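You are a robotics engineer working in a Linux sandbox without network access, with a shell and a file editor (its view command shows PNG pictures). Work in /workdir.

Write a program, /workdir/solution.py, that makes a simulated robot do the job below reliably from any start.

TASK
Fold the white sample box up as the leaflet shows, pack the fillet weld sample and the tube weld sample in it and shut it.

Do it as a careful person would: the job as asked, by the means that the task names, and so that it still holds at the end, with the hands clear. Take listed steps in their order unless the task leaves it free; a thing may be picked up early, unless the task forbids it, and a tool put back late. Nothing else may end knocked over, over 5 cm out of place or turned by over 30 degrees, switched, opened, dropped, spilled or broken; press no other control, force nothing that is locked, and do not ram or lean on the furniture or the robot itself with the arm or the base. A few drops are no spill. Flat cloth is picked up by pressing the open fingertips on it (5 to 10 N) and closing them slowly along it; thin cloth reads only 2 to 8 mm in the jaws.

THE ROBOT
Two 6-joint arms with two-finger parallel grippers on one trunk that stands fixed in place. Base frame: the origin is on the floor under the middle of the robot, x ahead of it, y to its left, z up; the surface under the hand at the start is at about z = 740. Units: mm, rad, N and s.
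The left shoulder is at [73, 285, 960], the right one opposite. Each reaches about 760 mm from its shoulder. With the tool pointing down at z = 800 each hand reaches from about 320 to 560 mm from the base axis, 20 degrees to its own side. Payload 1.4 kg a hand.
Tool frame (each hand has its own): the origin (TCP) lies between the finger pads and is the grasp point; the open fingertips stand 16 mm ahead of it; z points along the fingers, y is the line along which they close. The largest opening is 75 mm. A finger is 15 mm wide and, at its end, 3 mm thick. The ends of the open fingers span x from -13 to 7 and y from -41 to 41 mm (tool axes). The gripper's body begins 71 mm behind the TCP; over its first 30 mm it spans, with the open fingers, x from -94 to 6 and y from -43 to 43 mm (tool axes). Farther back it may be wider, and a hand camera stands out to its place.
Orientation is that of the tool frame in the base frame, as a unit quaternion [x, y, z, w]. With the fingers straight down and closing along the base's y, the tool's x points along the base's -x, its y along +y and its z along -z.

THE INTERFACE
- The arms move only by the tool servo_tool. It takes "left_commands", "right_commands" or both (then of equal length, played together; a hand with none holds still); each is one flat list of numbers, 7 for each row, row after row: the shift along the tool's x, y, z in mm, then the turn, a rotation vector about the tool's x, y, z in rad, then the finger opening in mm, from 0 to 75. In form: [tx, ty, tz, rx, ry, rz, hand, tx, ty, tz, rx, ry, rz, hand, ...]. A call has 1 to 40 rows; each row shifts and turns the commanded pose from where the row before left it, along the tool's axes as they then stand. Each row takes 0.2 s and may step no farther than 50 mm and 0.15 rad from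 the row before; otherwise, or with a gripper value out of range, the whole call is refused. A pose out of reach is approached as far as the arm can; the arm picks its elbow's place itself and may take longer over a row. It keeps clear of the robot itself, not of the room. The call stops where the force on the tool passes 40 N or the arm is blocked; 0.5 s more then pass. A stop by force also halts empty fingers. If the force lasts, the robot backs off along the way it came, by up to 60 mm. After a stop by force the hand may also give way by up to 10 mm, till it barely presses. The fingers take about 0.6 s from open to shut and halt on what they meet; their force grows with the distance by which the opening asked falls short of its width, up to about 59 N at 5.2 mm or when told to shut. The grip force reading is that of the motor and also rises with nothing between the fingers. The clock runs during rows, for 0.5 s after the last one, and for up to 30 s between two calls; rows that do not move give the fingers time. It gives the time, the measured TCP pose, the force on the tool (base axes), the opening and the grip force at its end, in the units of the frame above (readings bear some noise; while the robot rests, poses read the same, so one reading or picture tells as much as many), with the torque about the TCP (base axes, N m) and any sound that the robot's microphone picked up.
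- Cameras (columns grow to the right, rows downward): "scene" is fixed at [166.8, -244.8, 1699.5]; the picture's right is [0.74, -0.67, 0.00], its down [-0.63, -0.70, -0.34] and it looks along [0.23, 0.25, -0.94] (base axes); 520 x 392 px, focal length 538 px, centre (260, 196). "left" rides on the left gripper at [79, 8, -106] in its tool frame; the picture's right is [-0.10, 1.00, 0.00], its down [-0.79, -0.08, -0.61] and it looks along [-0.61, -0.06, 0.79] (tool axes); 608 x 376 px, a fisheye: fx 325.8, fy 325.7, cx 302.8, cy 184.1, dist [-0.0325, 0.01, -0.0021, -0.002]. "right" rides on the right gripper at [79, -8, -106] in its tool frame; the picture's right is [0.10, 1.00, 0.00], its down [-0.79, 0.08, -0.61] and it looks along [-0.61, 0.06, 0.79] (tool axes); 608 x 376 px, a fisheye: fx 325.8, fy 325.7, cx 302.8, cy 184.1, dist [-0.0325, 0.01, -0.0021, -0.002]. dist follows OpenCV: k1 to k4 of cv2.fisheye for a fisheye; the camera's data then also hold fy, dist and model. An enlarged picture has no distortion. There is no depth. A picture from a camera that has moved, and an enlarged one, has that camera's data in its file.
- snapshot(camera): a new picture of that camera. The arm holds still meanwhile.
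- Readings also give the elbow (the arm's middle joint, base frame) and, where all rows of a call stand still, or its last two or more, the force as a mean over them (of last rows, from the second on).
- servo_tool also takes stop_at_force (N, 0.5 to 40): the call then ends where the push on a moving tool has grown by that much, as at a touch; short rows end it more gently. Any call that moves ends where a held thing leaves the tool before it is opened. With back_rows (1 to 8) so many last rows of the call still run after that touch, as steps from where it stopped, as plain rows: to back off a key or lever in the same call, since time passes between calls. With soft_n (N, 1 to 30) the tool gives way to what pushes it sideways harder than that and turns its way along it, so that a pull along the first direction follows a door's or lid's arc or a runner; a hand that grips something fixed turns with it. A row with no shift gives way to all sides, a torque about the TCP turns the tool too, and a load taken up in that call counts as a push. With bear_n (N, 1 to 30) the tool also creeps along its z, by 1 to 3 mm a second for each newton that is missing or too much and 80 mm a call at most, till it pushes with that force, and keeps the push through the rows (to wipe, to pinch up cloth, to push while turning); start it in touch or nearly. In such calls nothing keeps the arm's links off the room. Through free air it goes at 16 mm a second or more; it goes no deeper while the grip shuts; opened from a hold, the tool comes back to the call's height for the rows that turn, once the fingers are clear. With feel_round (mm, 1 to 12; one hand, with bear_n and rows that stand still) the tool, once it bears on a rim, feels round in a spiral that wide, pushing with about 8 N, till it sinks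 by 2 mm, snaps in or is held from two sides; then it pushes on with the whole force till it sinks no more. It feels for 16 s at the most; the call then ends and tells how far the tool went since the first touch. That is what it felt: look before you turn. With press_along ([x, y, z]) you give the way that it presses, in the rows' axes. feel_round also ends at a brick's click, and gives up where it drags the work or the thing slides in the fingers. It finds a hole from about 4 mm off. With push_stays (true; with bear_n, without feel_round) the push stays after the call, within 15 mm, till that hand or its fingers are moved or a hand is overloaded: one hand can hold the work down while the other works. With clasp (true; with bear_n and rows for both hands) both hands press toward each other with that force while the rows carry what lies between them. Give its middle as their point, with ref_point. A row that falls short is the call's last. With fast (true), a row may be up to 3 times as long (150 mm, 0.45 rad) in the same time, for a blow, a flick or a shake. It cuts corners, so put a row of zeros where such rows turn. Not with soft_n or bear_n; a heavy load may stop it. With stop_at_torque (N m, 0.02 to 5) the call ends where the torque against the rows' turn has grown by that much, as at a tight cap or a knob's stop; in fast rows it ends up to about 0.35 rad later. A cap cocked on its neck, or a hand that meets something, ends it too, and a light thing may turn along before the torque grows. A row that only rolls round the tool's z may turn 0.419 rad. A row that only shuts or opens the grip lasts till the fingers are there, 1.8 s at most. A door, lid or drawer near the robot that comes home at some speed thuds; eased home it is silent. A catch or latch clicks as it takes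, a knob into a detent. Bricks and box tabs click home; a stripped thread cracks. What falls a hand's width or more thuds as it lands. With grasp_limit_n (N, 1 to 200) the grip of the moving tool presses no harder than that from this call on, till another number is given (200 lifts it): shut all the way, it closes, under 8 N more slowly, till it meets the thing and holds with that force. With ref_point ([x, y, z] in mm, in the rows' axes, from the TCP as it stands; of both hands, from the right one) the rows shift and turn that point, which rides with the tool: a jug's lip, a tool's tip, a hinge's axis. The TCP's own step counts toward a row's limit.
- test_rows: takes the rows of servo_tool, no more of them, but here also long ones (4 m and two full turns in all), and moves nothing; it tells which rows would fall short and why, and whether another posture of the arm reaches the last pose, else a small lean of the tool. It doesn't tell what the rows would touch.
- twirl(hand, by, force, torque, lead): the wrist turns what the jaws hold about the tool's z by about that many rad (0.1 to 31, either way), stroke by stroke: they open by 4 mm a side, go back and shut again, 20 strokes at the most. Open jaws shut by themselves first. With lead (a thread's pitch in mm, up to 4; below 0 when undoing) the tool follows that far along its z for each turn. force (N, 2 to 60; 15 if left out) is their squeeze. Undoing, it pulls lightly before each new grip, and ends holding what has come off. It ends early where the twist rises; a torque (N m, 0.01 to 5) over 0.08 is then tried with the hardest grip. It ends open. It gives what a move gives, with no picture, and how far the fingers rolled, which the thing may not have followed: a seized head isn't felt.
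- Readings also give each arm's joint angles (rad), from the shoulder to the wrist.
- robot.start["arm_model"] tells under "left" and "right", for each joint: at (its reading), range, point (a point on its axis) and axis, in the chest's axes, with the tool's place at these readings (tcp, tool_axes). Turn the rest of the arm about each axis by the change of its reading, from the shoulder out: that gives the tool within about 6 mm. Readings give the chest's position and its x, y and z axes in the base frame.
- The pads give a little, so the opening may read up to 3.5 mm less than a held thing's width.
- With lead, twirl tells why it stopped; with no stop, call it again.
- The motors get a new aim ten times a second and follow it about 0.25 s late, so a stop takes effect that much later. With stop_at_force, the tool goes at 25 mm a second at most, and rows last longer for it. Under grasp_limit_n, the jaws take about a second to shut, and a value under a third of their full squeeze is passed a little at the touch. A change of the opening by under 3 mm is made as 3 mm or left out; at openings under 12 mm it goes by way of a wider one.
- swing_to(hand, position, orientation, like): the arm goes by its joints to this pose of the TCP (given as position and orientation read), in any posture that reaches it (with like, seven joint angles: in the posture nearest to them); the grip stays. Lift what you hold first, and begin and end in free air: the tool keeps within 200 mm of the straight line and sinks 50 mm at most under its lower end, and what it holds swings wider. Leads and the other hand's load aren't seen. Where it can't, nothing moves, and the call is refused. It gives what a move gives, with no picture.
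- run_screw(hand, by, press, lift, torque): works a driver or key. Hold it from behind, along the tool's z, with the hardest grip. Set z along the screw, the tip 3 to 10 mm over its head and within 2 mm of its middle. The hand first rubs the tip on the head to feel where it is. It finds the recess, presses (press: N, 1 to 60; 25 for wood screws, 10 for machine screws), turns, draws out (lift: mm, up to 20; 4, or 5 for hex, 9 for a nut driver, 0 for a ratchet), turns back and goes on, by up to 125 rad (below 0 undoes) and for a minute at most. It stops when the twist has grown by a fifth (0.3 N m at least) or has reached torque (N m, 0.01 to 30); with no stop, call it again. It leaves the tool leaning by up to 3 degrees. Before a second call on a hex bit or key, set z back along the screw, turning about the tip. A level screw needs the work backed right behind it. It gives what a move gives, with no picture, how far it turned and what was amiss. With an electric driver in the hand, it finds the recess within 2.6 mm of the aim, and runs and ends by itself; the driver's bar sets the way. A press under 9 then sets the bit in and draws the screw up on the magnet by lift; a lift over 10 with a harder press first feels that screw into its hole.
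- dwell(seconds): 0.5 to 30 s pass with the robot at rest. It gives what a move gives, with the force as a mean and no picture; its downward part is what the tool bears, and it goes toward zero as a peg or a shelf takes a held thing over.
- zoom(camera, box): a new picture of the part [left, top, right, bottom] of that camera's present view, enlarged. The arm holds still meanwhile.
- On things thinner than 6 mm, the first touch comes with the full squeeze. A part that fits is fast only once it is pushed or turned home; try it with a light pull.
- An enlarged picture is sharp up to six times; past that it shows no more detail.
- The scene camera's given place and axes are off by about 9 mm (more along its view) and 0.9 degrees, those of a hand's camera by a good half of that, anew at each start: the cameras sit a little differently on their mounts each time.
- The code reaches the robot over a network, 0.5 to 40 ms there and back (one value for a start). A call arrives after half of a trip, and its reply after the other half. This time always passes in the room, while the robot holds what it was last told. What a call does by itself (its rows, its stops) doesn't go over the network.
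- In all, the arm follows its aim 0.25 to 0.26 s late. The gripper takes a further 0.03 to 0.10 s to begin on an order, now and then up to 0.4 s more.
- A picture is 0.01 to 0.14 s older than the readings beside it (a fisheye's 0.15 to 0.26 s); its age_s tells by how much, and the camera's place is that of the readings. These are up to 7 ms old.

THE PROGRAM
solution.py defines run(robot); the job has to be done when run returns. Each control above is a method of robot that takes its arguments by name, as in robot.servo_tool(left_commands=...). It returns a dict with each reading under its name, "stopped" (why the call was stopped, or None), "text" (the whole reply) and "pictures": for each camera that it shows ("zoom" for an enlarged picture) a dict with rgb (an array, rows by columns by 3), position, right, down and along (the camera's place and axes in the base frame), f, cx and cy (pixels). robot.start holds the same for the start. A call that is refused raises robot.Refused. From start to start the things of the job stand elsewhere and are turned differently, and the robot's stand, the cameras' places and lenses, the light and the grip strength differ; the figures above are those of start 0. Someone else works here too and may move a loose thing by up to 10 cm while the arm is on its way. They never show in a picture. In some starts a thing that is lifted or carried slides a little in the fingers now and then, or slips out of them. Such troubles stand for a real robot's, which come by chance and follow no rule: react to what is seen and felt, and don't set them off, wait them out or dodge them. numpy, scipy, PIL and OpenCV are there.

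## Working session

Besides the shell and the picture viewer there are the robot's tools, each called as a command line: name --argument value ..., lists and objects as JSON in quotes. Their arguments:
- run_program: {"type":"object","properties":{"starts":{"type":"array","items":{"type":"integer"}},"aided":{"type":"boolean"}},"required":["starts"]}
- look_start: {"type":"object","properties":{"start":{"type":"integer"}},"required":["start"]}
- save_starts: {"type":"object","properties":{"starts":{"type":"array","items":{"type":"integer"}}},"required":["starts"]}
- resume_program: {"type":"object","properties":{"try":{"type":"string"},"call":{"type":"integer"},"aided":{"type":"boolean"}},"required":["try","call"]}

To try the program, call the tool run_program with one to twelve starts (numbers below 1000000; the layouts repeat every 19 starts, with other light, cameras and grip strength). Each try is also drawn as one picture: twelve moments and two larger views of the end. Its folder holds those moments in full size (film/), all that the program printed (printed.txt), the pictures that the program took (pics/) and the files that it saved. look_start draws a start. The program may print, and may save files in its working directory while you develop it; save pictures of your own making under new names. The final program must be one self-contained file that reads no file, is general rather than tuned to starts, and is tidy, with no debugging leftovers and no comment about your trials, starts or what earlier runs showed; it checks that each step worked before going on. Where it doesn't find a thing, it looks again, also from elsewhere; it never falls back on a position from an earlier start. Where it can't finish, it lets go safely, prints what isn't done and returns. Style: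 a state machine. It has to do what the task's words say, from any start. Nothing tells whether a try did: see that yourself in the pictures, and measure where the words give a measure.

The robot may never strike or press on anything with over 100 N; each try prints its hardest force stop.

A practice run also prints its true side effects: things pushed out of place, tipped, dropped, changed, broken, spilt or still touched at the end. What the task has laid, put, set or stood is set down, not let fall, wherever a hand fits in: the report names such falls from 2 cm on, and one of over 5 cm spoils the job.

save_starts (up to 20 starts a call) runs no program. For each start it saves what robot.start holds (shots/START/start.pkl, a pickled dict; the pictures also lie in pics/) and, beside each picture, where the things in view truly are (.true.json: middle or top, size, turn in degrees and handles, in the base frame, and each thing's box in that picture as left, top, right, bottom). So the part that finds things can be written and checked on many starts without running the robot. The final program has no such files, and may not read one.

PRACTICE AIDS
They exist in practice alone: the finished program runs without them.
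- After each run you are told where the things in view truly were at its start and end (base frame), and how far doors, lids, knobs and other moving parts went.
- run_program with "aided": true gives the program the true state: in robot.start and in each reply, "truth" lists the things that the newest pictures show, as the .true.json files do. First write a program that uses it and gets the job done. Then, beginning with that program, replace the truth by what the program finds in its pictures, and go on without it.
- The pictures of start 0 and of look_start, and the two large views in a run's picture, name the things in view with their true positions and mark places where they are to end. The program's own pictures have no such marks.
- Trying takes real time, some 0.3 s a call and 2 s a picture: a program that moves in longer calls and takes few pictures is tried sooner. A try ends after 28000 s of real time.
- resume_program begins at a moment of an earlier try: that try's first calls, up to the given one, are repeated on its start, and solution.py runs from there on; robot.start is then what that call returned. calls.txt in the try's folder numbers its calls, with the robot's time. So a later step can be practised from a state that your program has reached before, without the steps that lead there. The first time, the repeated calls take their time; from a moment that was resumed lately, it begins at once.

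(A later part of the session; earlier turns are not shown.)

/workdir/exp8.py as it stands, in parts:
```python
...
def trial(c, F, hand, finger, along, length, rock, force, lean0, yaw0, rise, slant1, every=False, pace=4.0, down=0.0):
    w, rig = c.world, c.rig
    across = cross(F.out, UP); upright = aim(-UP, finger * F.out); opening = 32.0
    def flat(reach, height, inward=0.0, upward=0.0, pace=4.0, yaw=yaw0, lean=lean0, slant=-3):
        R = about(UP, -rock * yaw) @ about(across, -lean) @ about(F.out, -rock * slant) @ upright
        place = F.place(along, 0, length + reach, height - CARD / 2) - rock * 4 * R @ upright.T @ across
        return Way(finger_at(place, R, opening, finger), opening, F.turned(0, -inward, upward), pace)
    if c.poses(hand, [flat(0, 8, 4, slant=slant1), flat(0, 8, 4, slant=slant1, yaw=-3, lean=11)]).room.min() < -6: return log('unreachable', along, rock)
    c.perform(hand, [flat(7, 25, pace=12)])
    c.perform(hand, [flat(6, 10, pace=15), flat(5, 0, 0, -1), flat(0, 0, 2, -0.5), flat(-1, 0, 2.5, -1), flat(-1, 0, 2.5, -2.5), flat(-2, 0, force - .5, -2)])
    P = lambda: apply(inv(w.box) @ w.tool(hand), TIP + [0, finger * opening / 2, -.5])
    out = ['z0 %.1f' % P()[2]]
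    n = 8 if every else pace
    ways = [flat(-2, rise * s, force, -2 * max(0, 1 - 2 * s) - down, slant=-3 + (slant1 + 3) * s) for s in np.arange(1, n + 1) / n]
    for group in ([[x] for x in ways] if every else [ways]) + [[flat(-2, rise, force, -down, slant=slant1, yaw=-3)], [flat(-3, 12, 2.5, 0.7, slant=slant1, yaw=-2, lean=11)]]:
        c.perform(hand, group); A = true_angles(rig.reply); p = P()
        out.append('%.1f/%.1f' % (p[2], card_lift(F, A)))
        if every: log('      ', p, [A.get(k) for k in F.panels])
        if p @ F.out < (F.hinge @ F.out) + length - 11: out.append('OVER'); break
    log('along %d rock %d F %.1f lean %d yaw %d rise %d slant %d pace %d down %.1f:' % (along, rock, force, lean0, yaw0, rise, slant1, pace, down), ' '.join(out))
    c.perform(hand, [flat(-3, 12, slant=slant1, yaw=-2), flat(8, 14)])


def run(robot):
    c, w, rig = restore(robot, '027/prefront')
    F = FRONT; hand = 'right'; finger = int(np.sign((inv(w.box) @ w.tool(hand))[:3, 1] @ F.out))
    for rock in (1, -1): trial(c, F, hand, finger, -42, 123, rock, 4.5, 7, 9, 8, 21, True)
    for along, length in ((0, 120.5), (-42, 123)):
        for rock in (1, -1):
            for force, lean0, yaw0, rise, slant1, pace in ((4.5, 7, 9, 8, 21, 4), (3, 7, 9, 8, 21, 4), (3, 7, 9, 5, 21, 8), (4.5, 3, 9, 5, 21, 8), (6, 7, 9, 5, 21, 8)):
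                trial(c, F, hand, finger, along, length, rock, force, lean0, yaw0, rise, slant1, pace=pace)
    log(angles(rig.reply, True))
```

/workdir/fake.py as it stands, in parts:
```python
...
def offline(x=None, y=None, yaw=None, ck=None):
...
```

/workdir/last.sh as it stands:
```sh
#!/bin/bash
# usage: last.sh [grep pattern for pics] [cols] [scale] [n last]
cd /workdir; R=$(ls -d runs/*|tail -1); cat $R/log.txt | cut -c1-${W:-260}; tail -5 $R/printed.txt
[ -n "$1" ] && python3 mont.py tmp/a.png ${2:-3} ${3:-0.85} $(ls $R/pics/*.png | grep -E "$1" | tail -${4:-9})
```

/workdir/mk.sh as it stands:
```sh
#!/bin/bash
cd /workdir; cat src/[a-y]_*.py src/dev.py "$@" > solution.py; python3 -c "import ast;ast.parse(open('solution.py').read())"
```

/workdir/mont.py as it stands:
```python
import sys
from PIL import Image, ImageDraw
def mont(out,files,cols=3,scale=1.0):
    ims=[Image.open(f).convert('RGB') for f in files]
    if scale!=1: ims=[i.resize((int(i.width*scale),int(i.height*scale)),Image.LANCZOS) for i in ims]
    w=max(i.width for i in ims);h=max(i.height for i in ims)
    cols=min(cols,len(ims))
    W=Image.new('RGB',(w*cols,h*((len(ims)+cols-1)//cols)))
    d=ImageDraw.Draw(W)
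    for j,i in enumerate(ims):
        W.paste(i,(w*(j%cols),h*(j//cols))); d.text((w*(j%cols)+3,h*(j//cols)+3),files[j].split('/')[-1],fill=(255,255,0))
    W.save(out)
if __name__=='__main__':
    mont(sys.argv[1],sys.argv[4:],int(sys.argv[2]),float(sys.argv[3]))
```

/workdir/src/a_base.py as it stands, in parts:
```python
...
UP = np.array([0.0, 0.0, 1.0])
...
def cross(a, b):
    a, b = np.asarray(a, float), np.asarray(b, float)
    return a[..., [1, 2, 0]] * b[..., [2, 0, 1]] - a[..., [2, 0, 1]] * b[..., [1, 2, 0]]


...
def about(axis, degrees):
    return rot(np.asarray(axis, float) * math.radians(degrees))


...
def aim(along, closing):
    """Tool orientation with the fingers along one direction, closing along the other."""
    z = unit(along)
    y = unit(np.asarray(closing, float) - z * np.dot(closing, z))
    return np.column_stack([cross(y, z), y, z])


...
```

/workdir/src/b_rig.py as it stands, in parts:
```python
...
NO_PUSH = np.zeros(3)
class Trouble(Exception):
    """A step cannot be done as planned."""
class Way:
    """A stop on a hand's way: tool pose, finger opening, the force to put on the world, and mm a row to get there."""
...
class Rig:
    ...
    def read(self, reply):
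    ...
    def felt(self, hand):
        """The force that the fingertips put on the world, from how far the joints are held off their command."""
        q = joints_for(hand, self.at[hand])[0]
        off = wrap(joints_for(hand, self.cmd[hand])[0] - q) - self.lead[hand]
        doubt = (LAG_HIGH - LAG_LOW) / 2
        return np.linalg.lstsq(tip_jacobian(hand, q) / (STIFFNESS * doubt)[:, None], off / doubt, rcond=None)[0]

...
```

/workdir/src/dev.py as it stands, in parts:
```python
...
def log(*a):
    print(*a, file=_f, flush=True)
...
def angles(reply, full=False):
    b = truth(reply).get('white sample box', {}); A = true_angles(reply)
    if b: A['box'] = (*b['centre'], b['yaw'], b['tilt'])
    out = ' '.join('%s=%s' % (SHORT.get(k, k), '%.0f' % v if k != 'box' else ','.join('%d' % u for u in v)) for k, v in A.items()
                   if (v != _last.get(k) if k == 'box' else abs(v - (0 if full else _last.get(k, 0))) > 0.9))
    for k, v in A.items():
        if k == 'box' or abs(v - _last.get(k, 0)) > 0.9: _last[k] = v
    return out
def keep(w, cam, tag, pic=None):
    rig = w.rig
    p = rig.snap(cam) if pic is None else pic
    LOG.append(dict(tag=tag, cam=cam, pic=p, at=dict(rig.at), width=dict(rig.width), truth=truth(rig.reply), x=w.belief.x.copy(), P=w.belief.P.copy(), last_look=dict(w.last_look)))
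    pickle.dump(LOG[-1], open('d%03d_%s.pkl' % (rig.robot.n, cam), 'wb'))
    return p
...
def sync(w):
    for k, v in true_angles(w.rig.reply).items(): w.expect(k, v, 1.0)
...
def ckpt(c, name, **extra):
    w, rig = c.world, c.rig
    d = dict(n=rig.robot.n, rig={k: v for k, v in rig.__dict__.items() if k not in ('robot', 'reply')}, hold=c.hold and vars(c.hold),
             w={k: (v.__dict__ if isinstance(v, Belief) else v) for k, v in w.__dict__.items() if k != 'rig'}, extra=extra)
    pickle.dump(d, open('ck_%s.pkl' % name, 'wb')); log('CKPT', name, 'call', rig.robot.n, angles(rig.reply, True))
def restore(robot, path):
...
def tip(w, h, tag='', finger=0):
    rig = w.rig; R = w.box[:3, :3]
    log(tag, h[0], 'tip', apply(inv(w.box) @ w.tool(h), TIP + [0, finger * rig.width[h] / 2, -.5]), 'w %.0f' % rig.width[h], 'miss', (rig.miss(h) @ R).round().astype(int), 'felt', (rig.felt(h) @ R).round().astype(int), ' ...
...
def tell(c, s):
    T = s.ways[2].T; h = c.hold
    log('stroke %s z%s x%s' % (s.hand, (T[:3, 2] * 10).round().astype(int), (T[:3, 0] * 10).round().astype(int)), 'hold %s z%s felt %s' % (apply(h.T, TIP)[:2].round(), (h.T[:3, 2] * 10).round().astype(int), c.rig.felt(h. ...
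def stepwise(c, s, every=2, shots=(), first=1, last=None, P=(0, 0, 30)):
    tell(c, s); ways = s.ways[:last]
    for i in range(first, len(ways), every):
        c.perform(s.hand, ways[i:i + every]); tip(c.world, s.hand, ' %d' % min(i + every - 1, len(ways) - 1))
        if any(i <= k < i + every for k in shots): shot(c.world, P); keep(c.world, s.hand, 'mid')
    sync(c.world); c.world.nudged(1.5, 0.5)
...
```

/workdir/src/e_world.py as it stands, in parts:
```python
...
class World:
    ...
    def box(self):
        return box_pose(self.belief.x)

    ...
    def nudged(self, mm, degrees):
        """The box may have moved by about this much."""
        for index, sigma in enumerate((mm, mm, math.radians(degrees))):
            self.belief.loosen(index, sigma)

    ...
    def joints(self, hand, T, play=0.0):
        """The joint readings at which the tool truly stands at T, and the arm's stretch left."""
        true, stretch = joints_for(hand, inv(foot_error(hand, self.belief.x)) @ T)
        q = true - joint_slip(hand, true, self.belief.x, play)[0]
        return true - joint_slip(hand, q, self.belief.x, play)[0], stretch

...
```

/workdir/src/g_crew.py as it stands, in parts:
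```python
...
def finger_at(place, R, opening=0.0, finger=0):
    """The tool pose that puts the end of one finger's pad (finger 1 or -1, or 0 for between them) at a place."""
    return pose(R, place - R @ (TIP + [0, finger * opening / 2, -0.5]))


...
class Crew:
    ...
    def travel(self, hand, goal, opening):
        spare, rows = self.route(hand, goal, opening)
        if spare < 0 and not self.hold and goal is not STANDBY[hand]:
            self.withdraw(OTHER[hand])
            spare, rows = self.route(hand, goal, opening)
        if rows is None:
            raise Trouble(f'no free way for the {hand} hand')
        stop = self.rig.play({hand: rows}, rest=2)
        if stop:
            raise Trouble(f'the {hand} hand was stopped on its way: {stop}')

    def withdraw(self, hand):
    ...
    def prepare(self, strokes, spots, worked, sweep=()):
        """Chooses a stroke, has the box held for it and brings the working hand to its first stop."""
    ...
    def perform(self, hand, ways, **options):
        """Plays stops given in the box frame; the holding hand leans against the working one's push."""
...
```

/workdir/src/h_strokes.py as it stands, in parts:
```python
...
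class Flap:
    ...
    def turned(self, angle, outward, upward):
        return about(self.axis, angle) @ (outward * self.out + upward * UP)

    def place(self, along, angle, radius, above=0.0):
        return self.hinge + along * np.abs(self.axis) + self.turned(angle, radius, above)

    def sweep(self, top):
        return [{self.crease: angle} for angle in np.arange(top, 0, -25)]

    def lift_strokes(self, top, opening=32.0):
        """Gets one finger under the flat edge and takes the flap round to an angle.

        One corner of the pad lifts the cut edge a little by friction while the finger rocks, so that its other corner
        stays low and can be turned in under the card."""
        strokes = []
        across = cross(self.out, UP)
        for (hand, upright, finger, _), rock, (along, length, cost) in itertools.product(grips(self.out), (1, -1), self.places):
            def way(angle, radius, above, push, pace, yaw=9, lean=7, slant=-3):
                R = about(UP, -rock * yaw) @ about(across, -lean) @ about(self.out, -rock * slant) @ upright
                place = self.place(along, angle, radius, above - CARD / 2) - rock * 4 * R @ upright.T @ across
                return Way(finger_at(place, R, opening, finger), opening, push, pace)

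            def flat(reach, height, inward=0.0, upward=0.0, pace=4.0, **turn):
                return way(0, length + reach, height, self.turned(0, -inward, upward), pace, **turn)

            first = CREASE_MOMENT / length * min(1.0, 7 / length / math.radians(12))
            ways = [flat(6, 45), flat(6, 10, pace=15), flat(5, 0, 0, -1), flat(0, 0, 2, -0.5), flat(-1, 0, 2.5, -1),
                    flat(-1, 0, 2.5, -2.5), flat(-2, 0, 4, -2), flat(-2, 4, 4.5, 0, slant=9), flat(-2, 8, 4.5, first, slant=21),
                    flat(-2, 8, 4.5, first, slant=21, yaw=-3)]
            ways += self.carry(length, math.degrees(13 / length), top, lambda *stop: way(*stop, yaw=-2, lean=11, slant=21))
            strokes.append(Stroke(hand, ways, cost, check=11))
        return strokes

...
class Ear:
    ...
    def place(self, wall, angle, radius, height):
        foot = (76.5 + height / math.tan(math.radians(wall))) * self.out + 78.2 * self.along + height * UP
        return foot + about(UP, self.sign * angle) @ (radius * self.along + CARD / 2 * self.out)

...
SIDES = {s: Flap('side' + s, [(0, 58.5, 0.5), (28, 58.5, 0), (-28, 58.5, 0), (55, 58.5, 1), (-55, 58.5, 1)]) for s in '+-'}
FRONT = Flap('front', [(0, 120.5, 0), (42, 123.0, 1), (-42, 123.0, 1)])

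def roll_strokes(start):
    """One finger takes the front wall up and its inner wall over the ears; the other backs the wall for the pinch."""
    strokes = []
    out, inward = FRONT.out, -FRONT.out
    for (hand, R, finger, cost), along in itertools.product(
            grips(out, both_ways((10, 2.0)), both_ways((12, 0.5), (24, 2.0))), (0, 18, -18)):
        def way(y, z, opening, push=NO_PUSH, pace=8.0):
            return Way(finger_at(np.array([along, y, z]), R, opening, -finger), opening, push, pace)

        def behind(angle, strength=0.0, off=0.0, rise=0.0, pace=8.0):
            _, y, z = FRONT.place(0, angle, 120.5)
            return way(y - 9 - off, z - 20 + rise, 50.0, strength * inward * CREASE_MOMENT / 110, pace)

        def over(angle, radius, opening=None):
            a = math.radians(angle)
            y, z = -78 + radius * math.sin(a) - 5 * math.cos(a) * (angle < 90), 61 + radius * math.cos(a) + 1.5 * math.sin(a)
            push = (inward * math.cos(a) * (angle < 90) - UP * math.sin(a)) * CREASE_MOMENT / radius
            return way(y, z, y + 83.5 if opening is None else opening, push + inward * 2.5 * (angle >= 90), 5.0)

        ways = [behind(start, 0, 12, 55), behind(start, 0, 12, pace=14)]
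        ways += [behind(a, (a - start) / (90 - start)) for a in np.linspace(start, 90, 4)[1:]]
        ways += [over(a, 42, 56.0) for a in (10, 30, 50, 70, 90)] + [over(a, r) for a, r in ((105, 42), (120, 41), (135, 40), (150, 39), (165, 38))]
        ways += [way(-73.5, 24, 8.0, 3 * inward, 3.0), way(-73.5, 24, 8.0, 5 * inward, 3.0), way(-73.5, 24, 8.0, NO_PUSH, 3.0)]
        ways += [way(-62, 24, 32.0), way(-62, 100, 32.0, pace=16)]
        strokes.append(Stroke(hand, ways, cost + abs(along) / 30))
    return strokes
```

resume_program --try "027_start1" --call 117 --aided true

```text
start 1: the program crashed; ended at 269 s after 11 calls; force stops 0; side effects: sample box is still touched; picture: runs/029_start1/film.png
truly, at the start (base frame, mm): white sample box middle [375.0, 14.0, 741.0], turned 35.0 degrees; fillet weld sample middle [452.0, -250.0, 749.0], turned 143.0 degrees; white sample box inside top [374.0, 16.0, 743.0], turned 35.0 degrees; tube weld sample middle [317.0, -239.0, 751.0], turned -115.0 degrees; white sample box left back ear middle [227.0, 41.0, 741.0], turned to 0.0 degrees (shut 90.0, open 0.0); white sample box back wall middle [311.0, 105.0, 741.0], turned to -0.0 degrees (shut 90.0, open 0.0); white sample box left side middle [289.0, -47.0, 741.0], turned to -0.0 degrees (shut 90.0, open 0.0); white sample box left lid wing middle [171.0, 139.0, 741.0], turned to 0.0 degrees (shut 90.0, open 0.0); white sample box lid middle [249.0, 191.0, 741.0], turned to 0.0 degrees (shut 90.0, open 0.0); white sample box right back ear middle [398.0, 163.0, 741.0], turned to 0.0 degrees (shut 90.0, open 0.0); white sample box left front ear middle [351.0, -134.0, 741.0], turned to -0.0 degrees (shut 90.0, open 0.0); white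 sample box right side middle [461.0, 76.0, 741.0], turned to -0.0 degrees (shut 90.0, open 0.0); white sample box front wall middle [439.0, -76.0, 741.0], turned to -0.0 degrees (shut 90.0, open 0.0); white sample box right lid wing middle [324.0, 248.0, 741.0], turned to 0.0 degrees (shut 90.0, open 0.0); white sample box wall top middle [458.0, -102.0, 741.0], turned to -0.0 degrees (shut 90.0, open 0.0); white sample box inner wall middle [476.0, -128.0, 741.0], turned to -0.0 degrees (shut 90.0, open 0.0)
truly, at the end (base frame, mm): white sample box middle [369.0, 20.0, 741.0], turned 41.0 degrees; fillet weld sample middle [452.0, -250.0, 749.0], turned 143.0 degrees; white sample box inside top [368.0, 21.0, 743.0], turned 41.0 degrees; tube weld sample middle [317.0, -239.0, 751.0], turned -115.0 degrees; white sample box inner wall middle [484.0, -112.0, 742.0], turned to 0.1 degrees (shut 90.0, open 0.0); white sample box right side middle [435.0, 77.0, 769.0], turned to 68.3 degrees (shut 90.0, open 0.0); white sample box right back ear middle [362.0, 120.0, 779.0], turned to 85.6 degrees (shut 90.0, open 0.0); white sample box wall top middle [463.0, -88.0, 742.0], turned to -0.2 degrees (shut 90.0, open 0.0); white sample box back wall middle [297.0, 104.0, 741.0], turned to 0.0 degrees (shut 90.0, open 0.0); white sample box front wall middle [441.0, -64.0, 742.0], turned to 0.0 degrees (shut 90.0, open 0.0); white sample box left side middle [303.0, -37.0, 769.0], turned to 68.1 degrees (shut 90.0, open 0.0); white sample box right front ear middle [477.0, -8.0, 778.0], turned to 61.0 degrees (shut 90.0, open 0.0); white sample box left front ear middle [377.0, -81.0, 779.0], turned to 83.0 degrees (shut 90.0, open 0.0); white sample box left back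 ear middle [258.0, 50.0, 777.0], turned to 55.5 degrees (shut 90.0, open 0.0); white sample box lid middle [227.0, 184.0, 741.0], turned to -0.0 degrees (shut 90.0, open 0.0); white sample box right lid wing middle [297.0, 248.0, 742.0], turned to 0.0 degrees (shut 90.0, open 0.0)
truly, parts that move: white sample box left back ear turns from 90 (shut) to 0 (open) degrees: 0 at the start, 0 to 55.5 on the way, 55.5 at the end; white sample box back wall turns from 90 (shut) to 0 (open) degrees: -0 at the start, -0 to -0 on the way, 0 at the end; white sample box left side turns from 90 (shut) to 0 (open) degrees: -0 at the start, -0 to 68.1 on the way, 68.1 at the end; white sample box left lid wing turns from 90 (shut) to 0 (open) degrees: 0 at the start, 0 to 0 on the way, 0 at the end; white sample box lid turns from 90 (shut) to 0 (open) degrees: 0 at the start, 0 to 0 on the way, -0 at the end; white sample box right back ear turns from 90 (shut) to 0 (open) degrees: 0 at the start, 0 to 85.6 on the way, 85.6 at the end; white sample box left front ear turns from 90 (shut) to 0 (open) degrees: -0 at the start, -0 to 83 on the way, 83 at the end; white sample box right side turns from 90 (shut) to 0 (open) degrees: -0 at the start, -0 to 68.3 on the way, 68.3 at the end
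Traceback (most recent call last):
  File "solution.py", line 1451, in run
    trial(c, F, hand, finger, along, length, rock, force, lean0, yaw0, rise, slant1, pace=pace)
    ~~~~~^^^^^^^^^^^^^^^^^^^^^^^^^^^^^^^^^^^^^^^^^^^^^^^^^^^^^^^^^^^^^^^^^^^^^^^^^^^^^^^^^^^^^^
  File "solution.py", line 1429, in trial
    c.perform(hand, [flat(7, 25, pace=12)])
    ~~~~~~~~~^^^^^^^^^^^^^^^^^^^^^^^^^^^^^^
  File "solution.py", line 1118, in perform
    stop = self.rig.play(tracks, **options)
  File "solution.py", line 218, in play
    raise Trouble(f'the {h} hand cannot reach')
<run_path>.Trouble: the right hand cannot reach
```

```bash
cd /workdir && W=170 ./last.sh | head -60
```

```text
unreachable -42 1
       [ -46.8 -201.7    2. ] [0.0, -0.0, -0.0]
       [ -46.8 -201.6    2.3] [0.3, -0.0, -0.0]
       [ -46.8 -201.5    2.8] [0.5, -0.0, 0.3]
       [ -46.6 -201.5    3.2] [0.2, 0.5, 0.8]
       [ -46.3 -201.3    3.7] [-0.0, 0.9, 1.3]
       [ -46.2 -201.2    4.3] [-0.0, 0.9, 1.1]
       [ -46.7 -201.3    4.3] [-0.0, 0.6, 0.9]
       [ -45.2 -189.1    8.1] [0.0, -0.2, 0.1]
along -42 rock -1 F 4.5 lean 7 yaw 9 rise 8 slant 21 pace 4 down 0.0: z0 2.2 2.0/0.0 2.3/0.6 2.8/1.3 3.2/1.7 3.7/2.2 4.3/2.0 4.3/1.5 8.1/-0.1 OVER
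unreachable 0 1
unreachable 0 1
unreachable 0 1
unreachable 0 1
unreachable 0 1
  File "solution.py", line 1118, in perform
    stop = self.rig.play(tracks, **options)
  File "solution.py", line 218, in play
    raise Trouble(f'the {h} hand cannot reach')
<run_path>.Trouble: the right hand cannot reach
```

```bash
cd /workdir; cat > t15.py <<'EOF'
exec(open('fake.py').read())
c,w,rig=offline(ck='027/prefront')
F=FRONT;across = cross(F.out, UP)
for along in (-42,-10,0):
  for finger in (1,-1):
    for lean,slant in ((7,0),(7,15),(7,-15)):
        R=about(across, -lean) @ about(F.out, slant) @ aim(-UP, finger * F.out)
        T=w.box@finger_at(F.place(along,0,127,25),R,32,finger);q,st=w.joints('right',T)
        print(along,finger,slant,T[:3,3].round(),np.degrees(q).round(),st.round())
EOF
python3 t15.py
```

```text
-42 1 0 [ 466. -153.  784.] [ 16.  42.  94.  48.  86. 154.] 123.0
-42 1 15 [ 463. -156.  784.] [ 13.  35. 113.  24.  79. 153.] 184.0
-42 1 -15 [ 469. -151.  783.] [ 19.  55.  70.  73.  92. 156.] 62.0
-42 -1 0 [ 464. -155.  784.] [ 20.  59.  62.  63.  86. -22.] 47.0
-42 -1 15 [ 461. -158.  783.] [ 18.  45.  88.  37.  80. -22.] 108.0
-42 -1 -15 [ 467. -153.  784.] [ 22.  86.  13.  99.  91. -21.] -10.0
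-10 1 0 [ 490. -132.  784.] [ 18.  48.  84.  53.  86. 156.] 95.0
-10 1 15 [ 487. -135.  784.] [ 15.  39. 105.  27.  80. 156.] 156.0
-10 1 -15 [ 493. -130.  783.] [ 20.  63.  54.  81.  92. 157.] 33.0
-10 -1 0 [ 488. -134.  784.] [ 22.  69.  43.  72.  86. -20.] 17.0
-10 -1 15 [ 485. -137.  783.] [ 19.  50.  77.  42.  80. -20.] 79.0
-10 -1 -15 [ 491. -131.  784.] [ 23.  86.  13.  98.  91. -20.] -41.0
0 1 0 [ 498. -126.  784.] [ 18.  50.  80.  54.  86. 156.] 86.0
0 1 15 [ 495. -128.  784.] [ 16.  41. 102.  28.  80. 156.] 148.0
0 1 -15 [ 501. -123.  783.] [ 20.  66.  48.  84.  91. 158.] 24.0
0 -1 0 [ 496. -128.  784.] [ 22.  73.  33.  77.  86. -20.] 8.0
0 -1 15 [ 493. -130.  783.] [ 20.  53.  73.  43.  80. -20.] 70.0
0 -1 -15 [ 499. -125.  784.] [ 24.  86.  13.  98.  90. -19.] -50.0
```

```bash
cd /workdir && python3 - <<'EOF'
s=open('exp8.py').read()
s=s.replace("flat(7, 25, pace=12)","flat(7, 25, pace=12, slant=10)").replace("flat(6, 10, pace=15)","flat(6, 10, pace=15, slant=4)").replace("flat(8, 14)","flat(8, 14, slant=10)").replace("slant=-3):","slant=0):").replace("-3 + (slant1 + 3) * s","slant1 * s")
s=s[:s.index("    for rock in (1, -1): trial")]+'''    trial(c, F, hand, finger, -8, 120.5, -1, 4.5, 7, 9, 8, 21, True)
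    for along, length in ((-8, 120.5), (-42, 123)):
        for force, lean0, yaw0, rise, slant1, pace in ((4.5, 7, 9, 8, 21, 4), (3, 7, 9, 8, 21, 4), (3, 7, 9, 5, 21, 8), (4.5, 3, 9, 5, 21, 8), (6, 7, 9, 5, 21, 8), (4.5, 7, 16, 6, 24, 4), (3, 10, 16, 6, 24, 4), (2, 7, 16, 6, 24, 4)):
            trial(c, F, hand, finger, along, length, -1, force, lean0, yaw0, rise, slant1, pace=pace)
    log(angles(rig.reply, True))
'''
open('exp8.py','w').write(s)
EOF
./mk.sh exp8.py
```

```text
(no output)
```

resume_program --try "027_start1" --call 117 --aided true

```text
start 1: the program ran to its end; ended at 425 s after 107 calls; force stops 0; side effects: sample box is still touched; picture: runs/030_start1/film.png
truly, at the start (base frame, mm): white sample box middle [375.0, 14.0, 741.0], turned 35.0 degrees; fillet weld sample middle [452.0, -250.0, 749.0], turned 143.0 degrees; white sample box inside top [374.0, 16.0, 743.0], turned 35.0 degrees; tube weld sample middle [317.0, -239.0, 751.0], turned -115.0 degrees; white sample box left back ear middle [227.0, 41.0, 741.0], turned to 0.0 degrees (shut 90.0, open 0.0); white sample box back wall middle [311.0, 105.0, 741.0], turned to -0.0 degrees (shut 90.0, open 0.0); white sample box left side middle [289.0, -47.0, 741.0], turned to -0.0 degrees (shut 90.0, open 0.0); white sample box left lid wing middle [171.0, 139.0, 741.0], turned to 0.0 degrees (shut 90.0, open 0.0); white sample box lid middle [249.0, 191.0, 741.0], turned to 0.0 degrees (shut 90.0, open 0.0); white sample box right back ear middle [398.0, 163.0, 741.0], turned to 0.0 degrees (shut 90.0, open 0.0); white sample box left front ear middle [351.0, -134.0, 741.0], turned to -0.0 degrees (shut 90.0, open 0.0); white sample box right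 side middle [461.0, 76.0, 741.0], turned to -0.0 degrees (shut 90.0, open 0.0); white sample box front wall middle [439.0, -76.0, 741.0], turned to -0.0 degrees (shut 90.0, open 0.0); white sample box right lid wing middle [324.0, 248.0, 741.0], turned to 0.0 degrees (shut 90.0, open 0.0); white sample box wall top middle [458.0, -102.0, 741.0], turned to -0.0 degrees (shut 90.0, open 0.0); white sample box inner wall middle [476.0, -128.0, 741.0], turned to -0.0 degrees (shut 90.0, open 0.0)
truly, at the end (base frame, mm): white sample box middle [368.0, 21.0, 741.0], turned 41.0 degrees; fillet weld sample middle [452.0, -250.0, 749.0], turned 143.0 degrees; white sample box inside top [367.0, 22.0, 743.0], turned 41.0 degrees; tube weld sample middle [317.0, -239.0, 751.0], turned -115.0 degrees; white sample box inner wall middle [482.0, -112.0, 743.0], turned to 0.4 degrees (shut 90.0, open 0.0); white sample box right side middle [434.0, 78.0, 769.0], turned to 68.3 degrees (shut 90.0, open 0.0); white sample box right back ear middle [361.0, 121.0, 779.0], turned to 85.6 degrees (shut 90.0, open 0.0); white sample box wall top middle [461.0, -88.0, 742.0], turned to 0.6 degrees (shut 90.0, open 0.0); white sample box back wall middle [296.0, 105.0, 741.0], turned to 0.0 degrees (shut 90.0, open 0.0); white sample box front wall middle [440.0, -63.0, 742.0], turned to 0.7 degrees (shut 90.0, open 0.0); white sample box left side middle [302.0, -36.0, 769.0], turned to 68.1 degrees (shut 90.0, open 0.0); white sample box right front ear middle [476.0, -8.0, 778.0], turned to 60.9 degrees (shut 90.0, open 0.0); white sample box left back ear middle [257.0, 51.0, 777.0], turned to 55.4 degrees (shut 90.0, open 0.0); white sample box left front ear middle [375.0,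 -80.0, 779.0], turned to 83.0 degrees (shut 90.0, open 0.0); white sample box lid middle [227.0, 185.0, 741.0], turned to -0.0 degrees (shut 90.0, open 0.0); white sample box right lid wing middle [297.0, 249.0, 742.0], turned to 0.0 degrees (shut 90.0, open 0.0)
truly, parts that move: white sample box left back ear turns from 90 (shut) to 0 (open) degrees: 0 at the start, 0 to 55.5 on the way, 55.4 at the end; white sample box back wall turns from 90 (shut) to 0 (open) degrees: -0 at the start, -0 to -0 on the way, 0 at the end; white sample box left side turns from 90 (shut) to 0 (open) degrees: -0 at the start, -0 to 68.1 on the way, 68.1 at the end; white sample box left lid wing turns from 90 (shut) to 0 (open) degrees: 0 at the start, 0 to 0 on the way, 0 at the end; white sample box lid turns from 90 (shut) to 0 (open) degrees: 0 at the start, 0 to 0 on the way, -0 at the end; white sample box right back ear turns from 90 (shut) to 0 (open) degrees: 0 at the start, 0 to 85.6 on the way, 85.6 at the end; white sample box left front ear turns from 90 (shut) to 0 (open) degrees: -0 at the start, -0 to 83 on the way, 83 at the end; white sample box right side turns from 90 (shut) to 0 (open) degrees: -0 at the start, -0 to 68.3 on the way, 68.3 at the end
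```

```bash
cd /workdir && W=170 ./last.sh | head -60
```

```text
       [ -10.  -198.3    2.2] [0.2, -0.0, -0.0]
       [  -9.9 -198.5    2.6] [0.5, -0.0, 0.1]
       [  -9.7 -198.4    3.1] [0.4, 0.3, 0.6]
       [  -9.8 -198.4    3.3] [-0.0, 0.9, 1.3]
       [  -9.5 -198.3    4.1] [-0.0, 1.3, 1.6]
       [  -9.3 -198.3    5.1] [-0.0, 1.9, 2.3]
       [  -9.  -198.5    5.9] [-0.0, 2.4, 2.7]
       [  -9.  -198.4    6.5] [-0.0, 2.8, 3.0]
       [  -9.6 -197.5    6. ] [0.0, 2.1, 2.5]
       [  -9.8 -198.3   11.7] [2.9, 2.1, 2.5]
along -8 rock -1 F 4.5 lean 7 yaw 9 rise 8 slant 21 pace 4 down 0.0: z0 1.8 2.2/0.4 2.6/1.1 3.1/1.7 3.3/2.2 4.1/3.0 5.1/4.3 5.9/5.2 6.5/5.9 6.0/4.7 11.7/10.8
along -8 rock -1 F 4.5 lean 7 yaw 9 rise 8 slant 21 pace 4 down 0.0: z0 2.2 7.0/7.4 6.3/5.6 10.5/10.3
along -8 rock -1 F 3.0 lean 7 yaw 9 rise 8 slant 21 pace 4 down 0.0: z0 2.0 5.6/-0.0 5.3/-0.0 10.4/5.7
along -8 rock -1 F 3.0 lean 7 yaw 9 rise 5 slant 21 pace 8 down 0.0: z0 1.9 5.2/-0.0 5.0/-0.0 11.7/7.0
along -8 rock -1 F 4.5 lean 3 yaw 9 rise 5 slant 21 pace 8 down 0.0: z0 2.6 7.4/-0.0 OVER
along -8 rock -1 F 6.0 lean 7 yaw 9 rise 5 slant 21 pace 8 down 0.0: z0 1.9 5.0/2.4 5.0/1.4 12.3/9.1
along -8 rock -1 F 4.5 lean 7 yaw 16 rise 6 slant 24 pace 4 down 0.0: z0 2.0 6.2/-0.1 5.4/-0.1 11.0/6.1
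along -8 rock -1 F 3.0 lean 10 yaw 16 rise 6 slant 24 pace 4 down 0.0: z0 2.2 5.7/3.9 5.3/0.0 10.2/4.2
along -8 rock -1 F 2.0 lean 7 yaw 16 rise 6 slant 24 pace 4 down 0.0: z0 1.7 5.6/0.1 5.4/0.1 11.2/6.0
along -42 rock -1 F 4.5 lean 7 yaw 9 rise 8 slant 21 pace 4 down 0.0: z0 1.6 4.7/2.2 5.1/1.3 9.2/5.5
along -42 rock -1 F 3.0 lean 7 yaw 9 rise 8 slant 21 pace 4 down 0.0: z0 1.7 4.9/-0.0 5.1/-0.0 9.3/4.4
along -42 rock -1 F 3.0 lean 7 yaw 9 rise 5 slant 21 pace 8 down 0.0: z0 1.7 4.6/0.0 5.0/0.0 10.8/5.9
along -42 rock -1 F 4.5 lean 3 yaw 9 rise 5 slant 21 pace 8 down 0.0: z0 2.3 5.5/-0.0 5.5/-0.0 9.0/3.4
along -42 rock -1 F 6.0 lean 7 yaw 9 rise 5 slant 21 pace 8 down 0.0: z0 1.9 5.4/-0.1 4.9/-0.1 11.4/6.4
along -42 rock -1 F 4.5 lean 7 yaw 16 rise 6 slant 24 pace 4 down 0.0: z0 1.5 6.3/-0.0 5.3/-0.0 9.5/4.2
along -42 rock -1 F 3.0 lean 10 yaw 16 rise 6 slant 24 pace 4 down 0.0: z0 1.7 5.5/4.6 5.5/4.3 9.1/7.7
along -42 rock -1 F 2.0 lean 7 yaw 16 rise 6 slant 24 pace 4 down 0.0: z0 1.7 5.4/0.1 5.4/0.1 10.5/5.2
S+=68 S-=68 be+=86 be-=55 fe+=61 fe-=83 box=368,21,741,41,0
```

```bash
cd /workdir
python3 - <<'EOF'
s=open('src/h_strokes.py').read()
s=s.replace("yaw=9, lean=7, slant=-3):","yaw=10, lean=10, slant=0):").replace("[flat(6, 45), flat(6, 10, pace=15),","[flat(6, 45, slant=10), flat(6, 10, pace=15, slant=4),").replace("slant=9)","slant=10)")
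s=s.replace("[(0, 120.5, 0), (42, 123.0, 1), (-42, 123.0, 1)]","[(0, 120.5, 0), (10, 120.5, 0.5), (-10, 120.5, 0.5), (42, 123.0, 30), (-42, 123.0, 30)]")
open('src/h_strokes.py','w').write(s)
EOF
cat > exp7.py <<'EOF'


def run(robot):
    c, w, rig = restore(robot, '027/prefront')
    spots = [(x, y, 0) for x in (-25, 0, 25) for y in (-30, 10, 45)]
    stepwise(c, c.prepare(FRONT.lift_strokes(88), spots, FRONT.panels, FRONT.sweep(88)), 3)
    ckpt(c, 'front')
    s = c.prepare(roll_strokes(w.angles['front']), [(x, y, y / 100) for x in (-35, 0, 35) for y in (15, 35, 55)], FRONT.panels + ['front ear+', 'front ear-'], [{'front': 90}, {'front': 90, 'top': 90}])
    ckpt(c, 'preroll')
    stepwise(c, s, 1, shots=(4, 7, 9, 11, 13, 16, 19), P=(0, -80, 50))
    ckpt(c, 'roll')
EOF
./mk.sh exp7.py
```

```text
(no output)
```

resume_program --try "027_start1" --call 117 --aided true

```text
start 1: the program crashed; ended at 329 s after 44 calls; force stops 0; side effects: sample box is still touched; sample box front is still touched; sample box inner is still touched; picture: runs/031_start1/film.png
truly, at the start (base frame, mm): white sample box middle [375.0, 14.0, 741.0], turned 35.0 degrees; fillet weld sample middle [452.0, -250.0, 749.0], turned 143.0 degrees; white sample box inside top [374.0, 16.0, 743.0], turned 35.0 degrees; tube weld sample middle [317.0, -239.0, 751.0], turned -115.0 degrees; white sample box left back ear middle [227.0, 41.0, 741.0], turned to 0.0 degrees (shut 90.0, open 0.0); white sample box back wall middle [311.0, 105.0, 741.0], turned to -0.0 degrees (shut 90.0, open 0.0); white sample box left side middle [289.0, -47.0, 741.0], turned to -0.0 degrees (shut 90.0, open 0.0); white sample box left lid wing middle [171.0, 139.0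, 741.0], turned to 0.0 degrees (shut 90.0, open 0.0); white sample box lid middle [249.0, 191.0, 741.0], turned to 0.0 degrees (shut 90.0, open 0.0); white sample box right back ear middle [398.0, 163.0, 741.0], turned to 0.0 degrees (shut 90.0, open 0.0); white sample box left front ear middle [351.0, -134.0, 741.0], turned to -0.0 degrees (shut 90.0, open 0.0); white sample box right side middle [461.0, 76.0, 741.0], turned to -0.0 degrees (shut 90.0, open 0.0); white sample box front wall middle [439.0, -76.0, 741.0], turned to -0.0 degrees (shut 90.0, open 0.0); white sample box right lid wing middle [324.0, 248.0, 741.0], turned to 0.0 degrees (shut 90.0, open 0.0); white sample box wall top middle [458.0, -102.0, 741.0], turned to -0.0 degrees (shut 90.0, open 0.0); white sample box inner wall middle [476.0, -128.0, 741.0], turned to -0.0 degrees (shut 90.0, open 0.0)
truly, at the end (base frame, mm): white sample box middle [369.0, 21.0, 741.0], turned 41.0 degrees; fillet weld sample middle [452.0, -250.0, 749.0], turned 143.0 degrees; white sample box inside top [367.0, 22.0, 743.0], turned 41.0 degrees; tube weld sample middle [317.0, -239.0, 751.0], turned -115.0 degrees; white sample box wall top middle [402.0, -18.0, 791.0], turned to 97.9 degrees (shut 90.0, open 0.0); white sample box front wall middle [413.0, -30.0, 767.0], turned to 118.2 degrees (shut 90.0, open 0.0); white sample box inner wall middle [386.0, 0.0, 770.0], turned to 5.6 degrees (shut 90.0, open 0.0); white sample box left back ear middle [248.0, 42.0, 779.0], turned to 55.4 degrees (shut 90.0, open 0.0); white sample box back wall middle [296.0, 105.0, 741.0], turned to -0.0 degrees (shut 90.0, open 0.0); white sample box left side middle [296.0, -42.0, 764.0], turned to 49.1 degrees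 (shut 90.0, open 0.0); white sample box left front ear middle [333.0, -76.0, 768.0], turned to 165.0 degrees (shut 90.0, open 0.0); white sample box right front ear middle [469.0, 42.0, 768.0], turned to 165.0 degrees (shut 90.0, open 0.0); white sample box right back ear middle [371.0, 130.0, 783.0], turned to 85.6 degrees (shut 90.0, open 0.0); white sample box right side middle [441.0, 83.0, 764.0], turned to 49.0 degrees (shut 90.0, open 0.0); white sample box lid middle [227.0, 184.0, 741.0], turned to 0.0 degrees (shut 90.0, open 0.0); white sample box left lid wing middle [153.0, 125.0, 742.0], turned to 0.2 degrees (shut 90.0, open 0.0)
truly, parts that move: white sample box left back ear turns from 90 (shut) to 0 (open) degrees: 0 at the start, 0 to 55.5 on the way, 55.4 at the end; white sample box back wall turns from 90 (shut) to 0 (open) degrees: -0 at the start, -0 to -0 on the way, -0 at the end; white sample box left side turns from 90 (shut) to 0 (open) degrees: -0 at the start, -0 to 68.1 on the way, 49.1 at the end; white sample box left lid wing turns from 90 (shut) to 0 (open) degrees: 0 at the start, 0 to 0.2 on the way, 0.2 at the end; white sample box lid turns from 90 (shut) to 0 (open) degrees: 0 at the start, 0 to 0 on the way, 0 at the end; white sample box right back ear turns from 90 (shut) to 0 (open) degrees: 0 at the start, 0 to 85.6 on the way, 85.6 at the end; white sample box left front ear turns from 90 (shut) to 0 (open) degrees: -0 at the start, -0 to 165 on the way, 165 at the end; white sample box right side turns from 90 (shut) to 0 (open) degrees: -0 at the start, -0 to 68.3 on the way, 49 at the end
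Traceback (most recent call last):
  File "solution.py", line 1423, in run
    stepwise(c, s, 1, shots=(4, 7, 9, 11, 13, 16, 19), P=(0, -80, 50))
    ~~~~~~~~^^^^^^^^^^^^^^^^^^^^^^^^^^^^^^^^^^^^^^^^^^^^^^^^^^^^^^^^^^
  File "solution.py", line 1407, in stepwise
    c.perform(s.hand, ways[i:i + every]); tip(c.world, s.hand, ' %d' % min(i + every - 1, len(ways) - 1))
    ~~~~~~~~~^^^^^^^^^^^^^^^^^^^^^^^^^^^
  File "solution.py", line 1120, in perform
    raise Trouble(f'the {hand} hand was stopped at its work: {stop}')
<run_path>.Trouble: the right hand was stopped at its work: stopped in row 4 (right hand): the held thing left the tool; the commanded pose is now the measured one
```

```bash
cd /workdir && W=170 ./last.sh "right" 4 0.6 8 | head -60
```

```text
  look 121 left  share 0.71 seen 252 moved [-0.9 -0.  -0.3] boxerr [-0.4  0.1  0.2]
  look 125 right  share 0.62 seen 275 moved [ 0.1 -0.2  0. ] boxerr [-0.1  0.6  0.4]
stroke right z[  0   2 -10] x[-10  -2   0] hold [25. 45.] z[ -3  -2 -10] felt [ -0.   0. -17.]
 3 r tip [ -15.2 -184.1    5.5] w 32 miss [-1 -3 -3] felt [-1  2  1] | S+=68 S-=68 be+=86 be-=56 fe+=61 fe-=83 box=369,20,741,41,0
 6 r tip [ -15.1 -183.     4.9] w 32 miss [-1 -2 -2] felt [-1  4 -1] | 
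 9 r tip [ -10.2 -181.9    9.1] w 33 miss [-3 -2  0] felt [-1  4  2] | F=2 I=1
 12 r tip [ -10.7 -165.5   63.7] w 32 miss [-2  7 -1] felt [-1  3  2] | F=20 T=11 I=10
 15 r tip [-10.9 -93.1 105.8] w 32 miss [-2 -2 -1] felt [-1  2  2] | S+=61 fe+=77 F=67 T=8 I=8
 18 r tip [ -13.7 -135.9   83.3] w 32 miss [ 0 -2  1] felt [-1  0  2] | fe+=66 F=50 T=3 I=3 box=369,21,741,41,0
 21 r tip [ -11.9 -177.1   99.2] w 32 miss [-1 -1  1] felt [0 0 2] | fe+=61 F=36 T=1 I=1
CKPT front call 132 S+=61 S-=68 be+=86 be-=56 fe+=61 fe-=83 F=36 T=1 I=1
  look 136 left  share 0.81 seen 352 moved [-0.4  0.4 -1. ] boxerr [-1.5  0.3  0.1]
  look 140 right  share 0.46 seen 271 moved [-0.2  0.3  0.1] boxerr [-1.   0.1  0.2]
CKPT preroll call 140 S+=61 S-=68 be+=86 be-=56 fe+=61 fe-=83 F=36 T=1 I=1
stroke right z[  2   0 -10] x[-10   0  -2] hold [-35.  35.] z[  0  -3 -10] felt [ -1.   1. -15.]
 1 r tip [  -0.1 -222.    51.7] w 50 miss [ 0 -3  1] felt [0 0 1] | 
 2 r tip [  -2.3 -187.8   78.3] w 50 miss [2 2 1] felt [0 1 1] | fe+=65 F=50
 3 r tip [  -2.  -151.9   97.7] w 50 miss [ 2 -1 -2] felt [0 1 0] | fe+=76 F=66 T=5 I=4
 4 r tip [  -0.8 -110.6  103.3] w 50 miss [ 1 -5 -1] felt [0 1 0] | fe+=87 fe-=87 F=85 T=7 I=6
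 5 r tip [ -0.2 -89.8 101.4] w 56 miss [  0 -13   1] felt [0 3 0] | fe+=104 fe-=108 F=97
 6 r tip [ -0.5 -76.4  96.2] w 56 miss [  0 -12   2] felt [-1  2  0] | S-=66 fe+=114 fe-=123 F=101 T=14 I=12
 7 r tip [ -0.3 -65.   87.6] w 56 miss [  0 -12   2] felt [ 0  1 -3] | S-=63 fe+=124 fe-=129 F=104 T=25 I=13
 8 r tip [ -0.7 -55.7  74.1] w 56 miss [  1 -12   3] felt [-1  0 -2] | S+=60 S-=62 fe+=136 fe-=137 F=106 T=43
 9 r tip [ -0.6 -48.9  61.6] w 56 miss [  1 -14   1] felt [ 0  0 -4] | S-=61 fe+=150 fe-=150 F=110 T=55
 10 r tip [ -0.7 -42.9  48.4] w 46 miss [  1 -17   4] felt [-1  0 -3] | S+=57 S-=57 fe+=154 fe-=155 F=113 T=72 I=12
 11 r tip [ -0.7 -44.9  44.2] w 41 miss [  1 -17  -2] felt [ 0  0 -5] | S+=54 S-=55 fe+=156 fe-=156 F=114 T=78
 12 r tip [ -0.5 -46.4  41.9] w 35 miss [  0 -19  -8] felt [ 1  0 -7] | S+=52 S-=52 fe+=158 fe-=158 F=117 T=84 I=10
   !! call 161 servo_tool stopped in row 4 (right hand): the held thing left the tool; the commanded pose is now the measured one :: stopped in row 4 (right hand): the he
    c.perform(s.hand, ways[i:i + every]); tip(c.world, s.hand, ' %d' % min(i + every - 1, len(ways) - 1))
    ~~~~~~~~~^^^^^^^^^^^^^^^^^^^^^^^^^^^
  File "solution.py", line 1120, in perform
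    raise Trouble(f'the {hand} hand was stopped at its work: {stop}')
<run_path>.Trouble: the right hand was stopped at its work: stopped in row 4 (right hand): the held thing left the tool; the commanded pose is now the measured one
```

View /workdir/tmp/a.png

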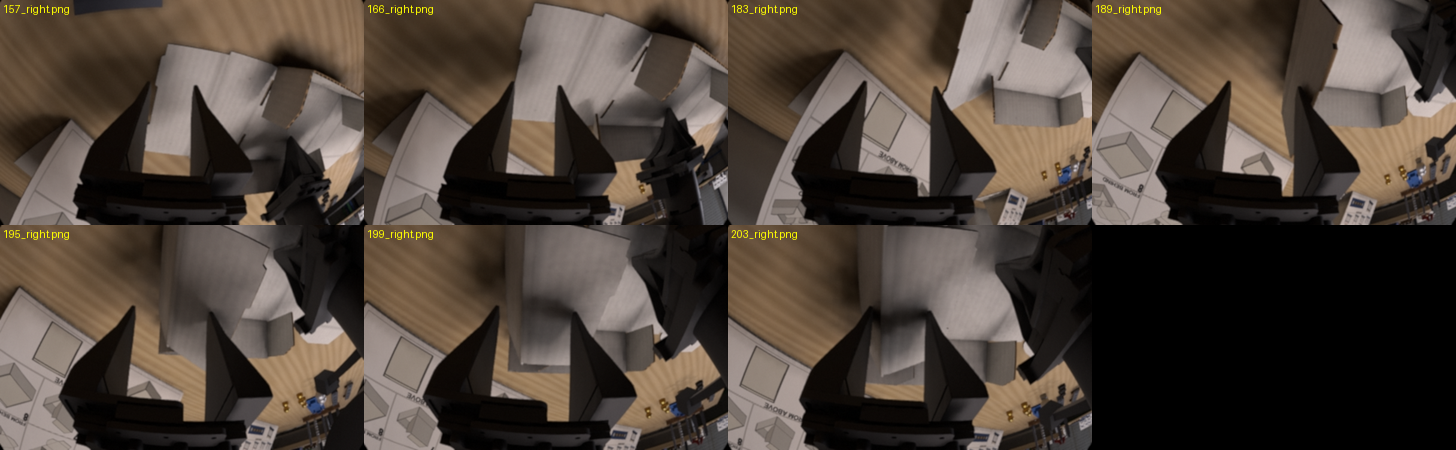

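```bash
cd /workdir
python3 - <<'EOF'
s=open('src/g_crew.py').read()
s=s.replace('''        if stop:
            raise Trouble(f'the {hand} hand was stopped at its work: {stop}')
''','''        if stop and 'left the tool' not in stop:
            raise Trouble(f'the {hand} hand was stopped at its work: {stop}')

    def guide(self, hand, ways, most=4.0):
        """Plays stops one by one, adding to each push what the last one lacked to keep the fingers on their way."""
        extra = np.zeros(3)
        for way in ways:
            push = way.push + extra * way.push.any()
            self.perform(hand, [Way(way.T, way.opening, push, way.pace)])
            lack = self.rig.felt(hand) @ self.world.box[:3, :3] - push
            extra = np.clip(push - way.push + 0.7 * lack, -most, most) * way.push.any()
            yield way
''')
open('src/g_crew.py','w').write(s)
s=open('src/h_strokes.py').read()
a=s.index("        def behind(angle");b=s.index("        ways += [way(-73.5, 24, 8.0, 3")
s=s[:a]+'''        def bent(wall, inner, force, opening=75.0, off=0.0, rise=0.0, pace=6.0):
            crease = FRONT.place(0, wall, 58.3)
            edge = crease + FRONT.turned(inner, 62, 0) - [0, 8, 14]
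            face = crease + FRONT.turned(inner, np.interp(inner, (105, 190, 250), (47, 44, 36)), -1.5 - np.interp(inner, (180, 270), (0, 6.7)))
            _, y, z = edge if inner < 105 else face - [0, 4 * (inner < 170), 0]
            backed = y - FRONT.place(0, wall, z / math.sin(math.radians(wall)))[1] + 1.5
            return way(y - off, z + rise, opening or backed, [0, force[0], -force[1]], pace)

        ways = [bent(start, start, (0, 0), 75, 12, 55), bent(start, start, (0, 0), 75, 12, pace=14)]
        ways += [bent(*stop) for stop in ((40, 52, (1, 0)), (42, 70, (2, 1.5)), (45, 90, (2.5, 1.5)), (50, 110, (2.5, 2)), (58, 130, (2, 2.5)),
                                          (66, 150, (1.5, 3)), (74, 170, (1, 3.5)), (80, 185, (0.5, 4)), (83, 197, (0.5, 4)),
                                          (86, 205, (1, 4), 0), (88, 220, (2, 3.5), 0), (90, 235, (2, 3), 0), (90, 250, (2, 2), 0))]
'''+s[b:]
s=s.replace("        def way(y, z, opening, push=NO_PUSH, pace=8.0):\n            return Way(finger_at(np.array([along","        def way(y, z, opening, push=NO_PUSH, pace=8.0):\n            return Way(finger_at(np.array([along")
open('src/h_strokes.py','w').write(s)
s=open('src/dev.py').read()
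s+='''def guided(c, s, shots=(), first=1, last=None, P=(0, 0, 30), finger=0):
    tell(c, s)
    for i, way in enumerate(c.guide(s.hand, s.ways[first:last]), first):
        tip(c.world, s.hand, ' %d' % i, finger)
        if i in shots: keep(c.world, s.hand, 'mid')
    sync(c.world); c.world.nudged(1.5, 0.5)
'''
open('src/dev.py','w').write(s)
EOF
cat > exp7.py <<'EOF'


def run(robot):
    c, w, rig = restore(robot, '031/preroll')
    s = c.prepare(roll_strokes(w.angles['front']), [(x, y, y / 100) for x in (-35, 0, 35) for y in (15, 35, 55)], FRONT.panels + ['front ear+', 'front ear-'], [{'front': 90}, {'front': 90, 'top': 90}])
    guided(c, s, shots=(5, 8, 10, 12, 14, 16, 19), finger=np.sign(s.ways[0].T[1, 1]))
    ckpt(c, 'roll'); keep(w, s.hand, '')
EOF
./mk.sh exp7.py
```

```text
(no output)
```

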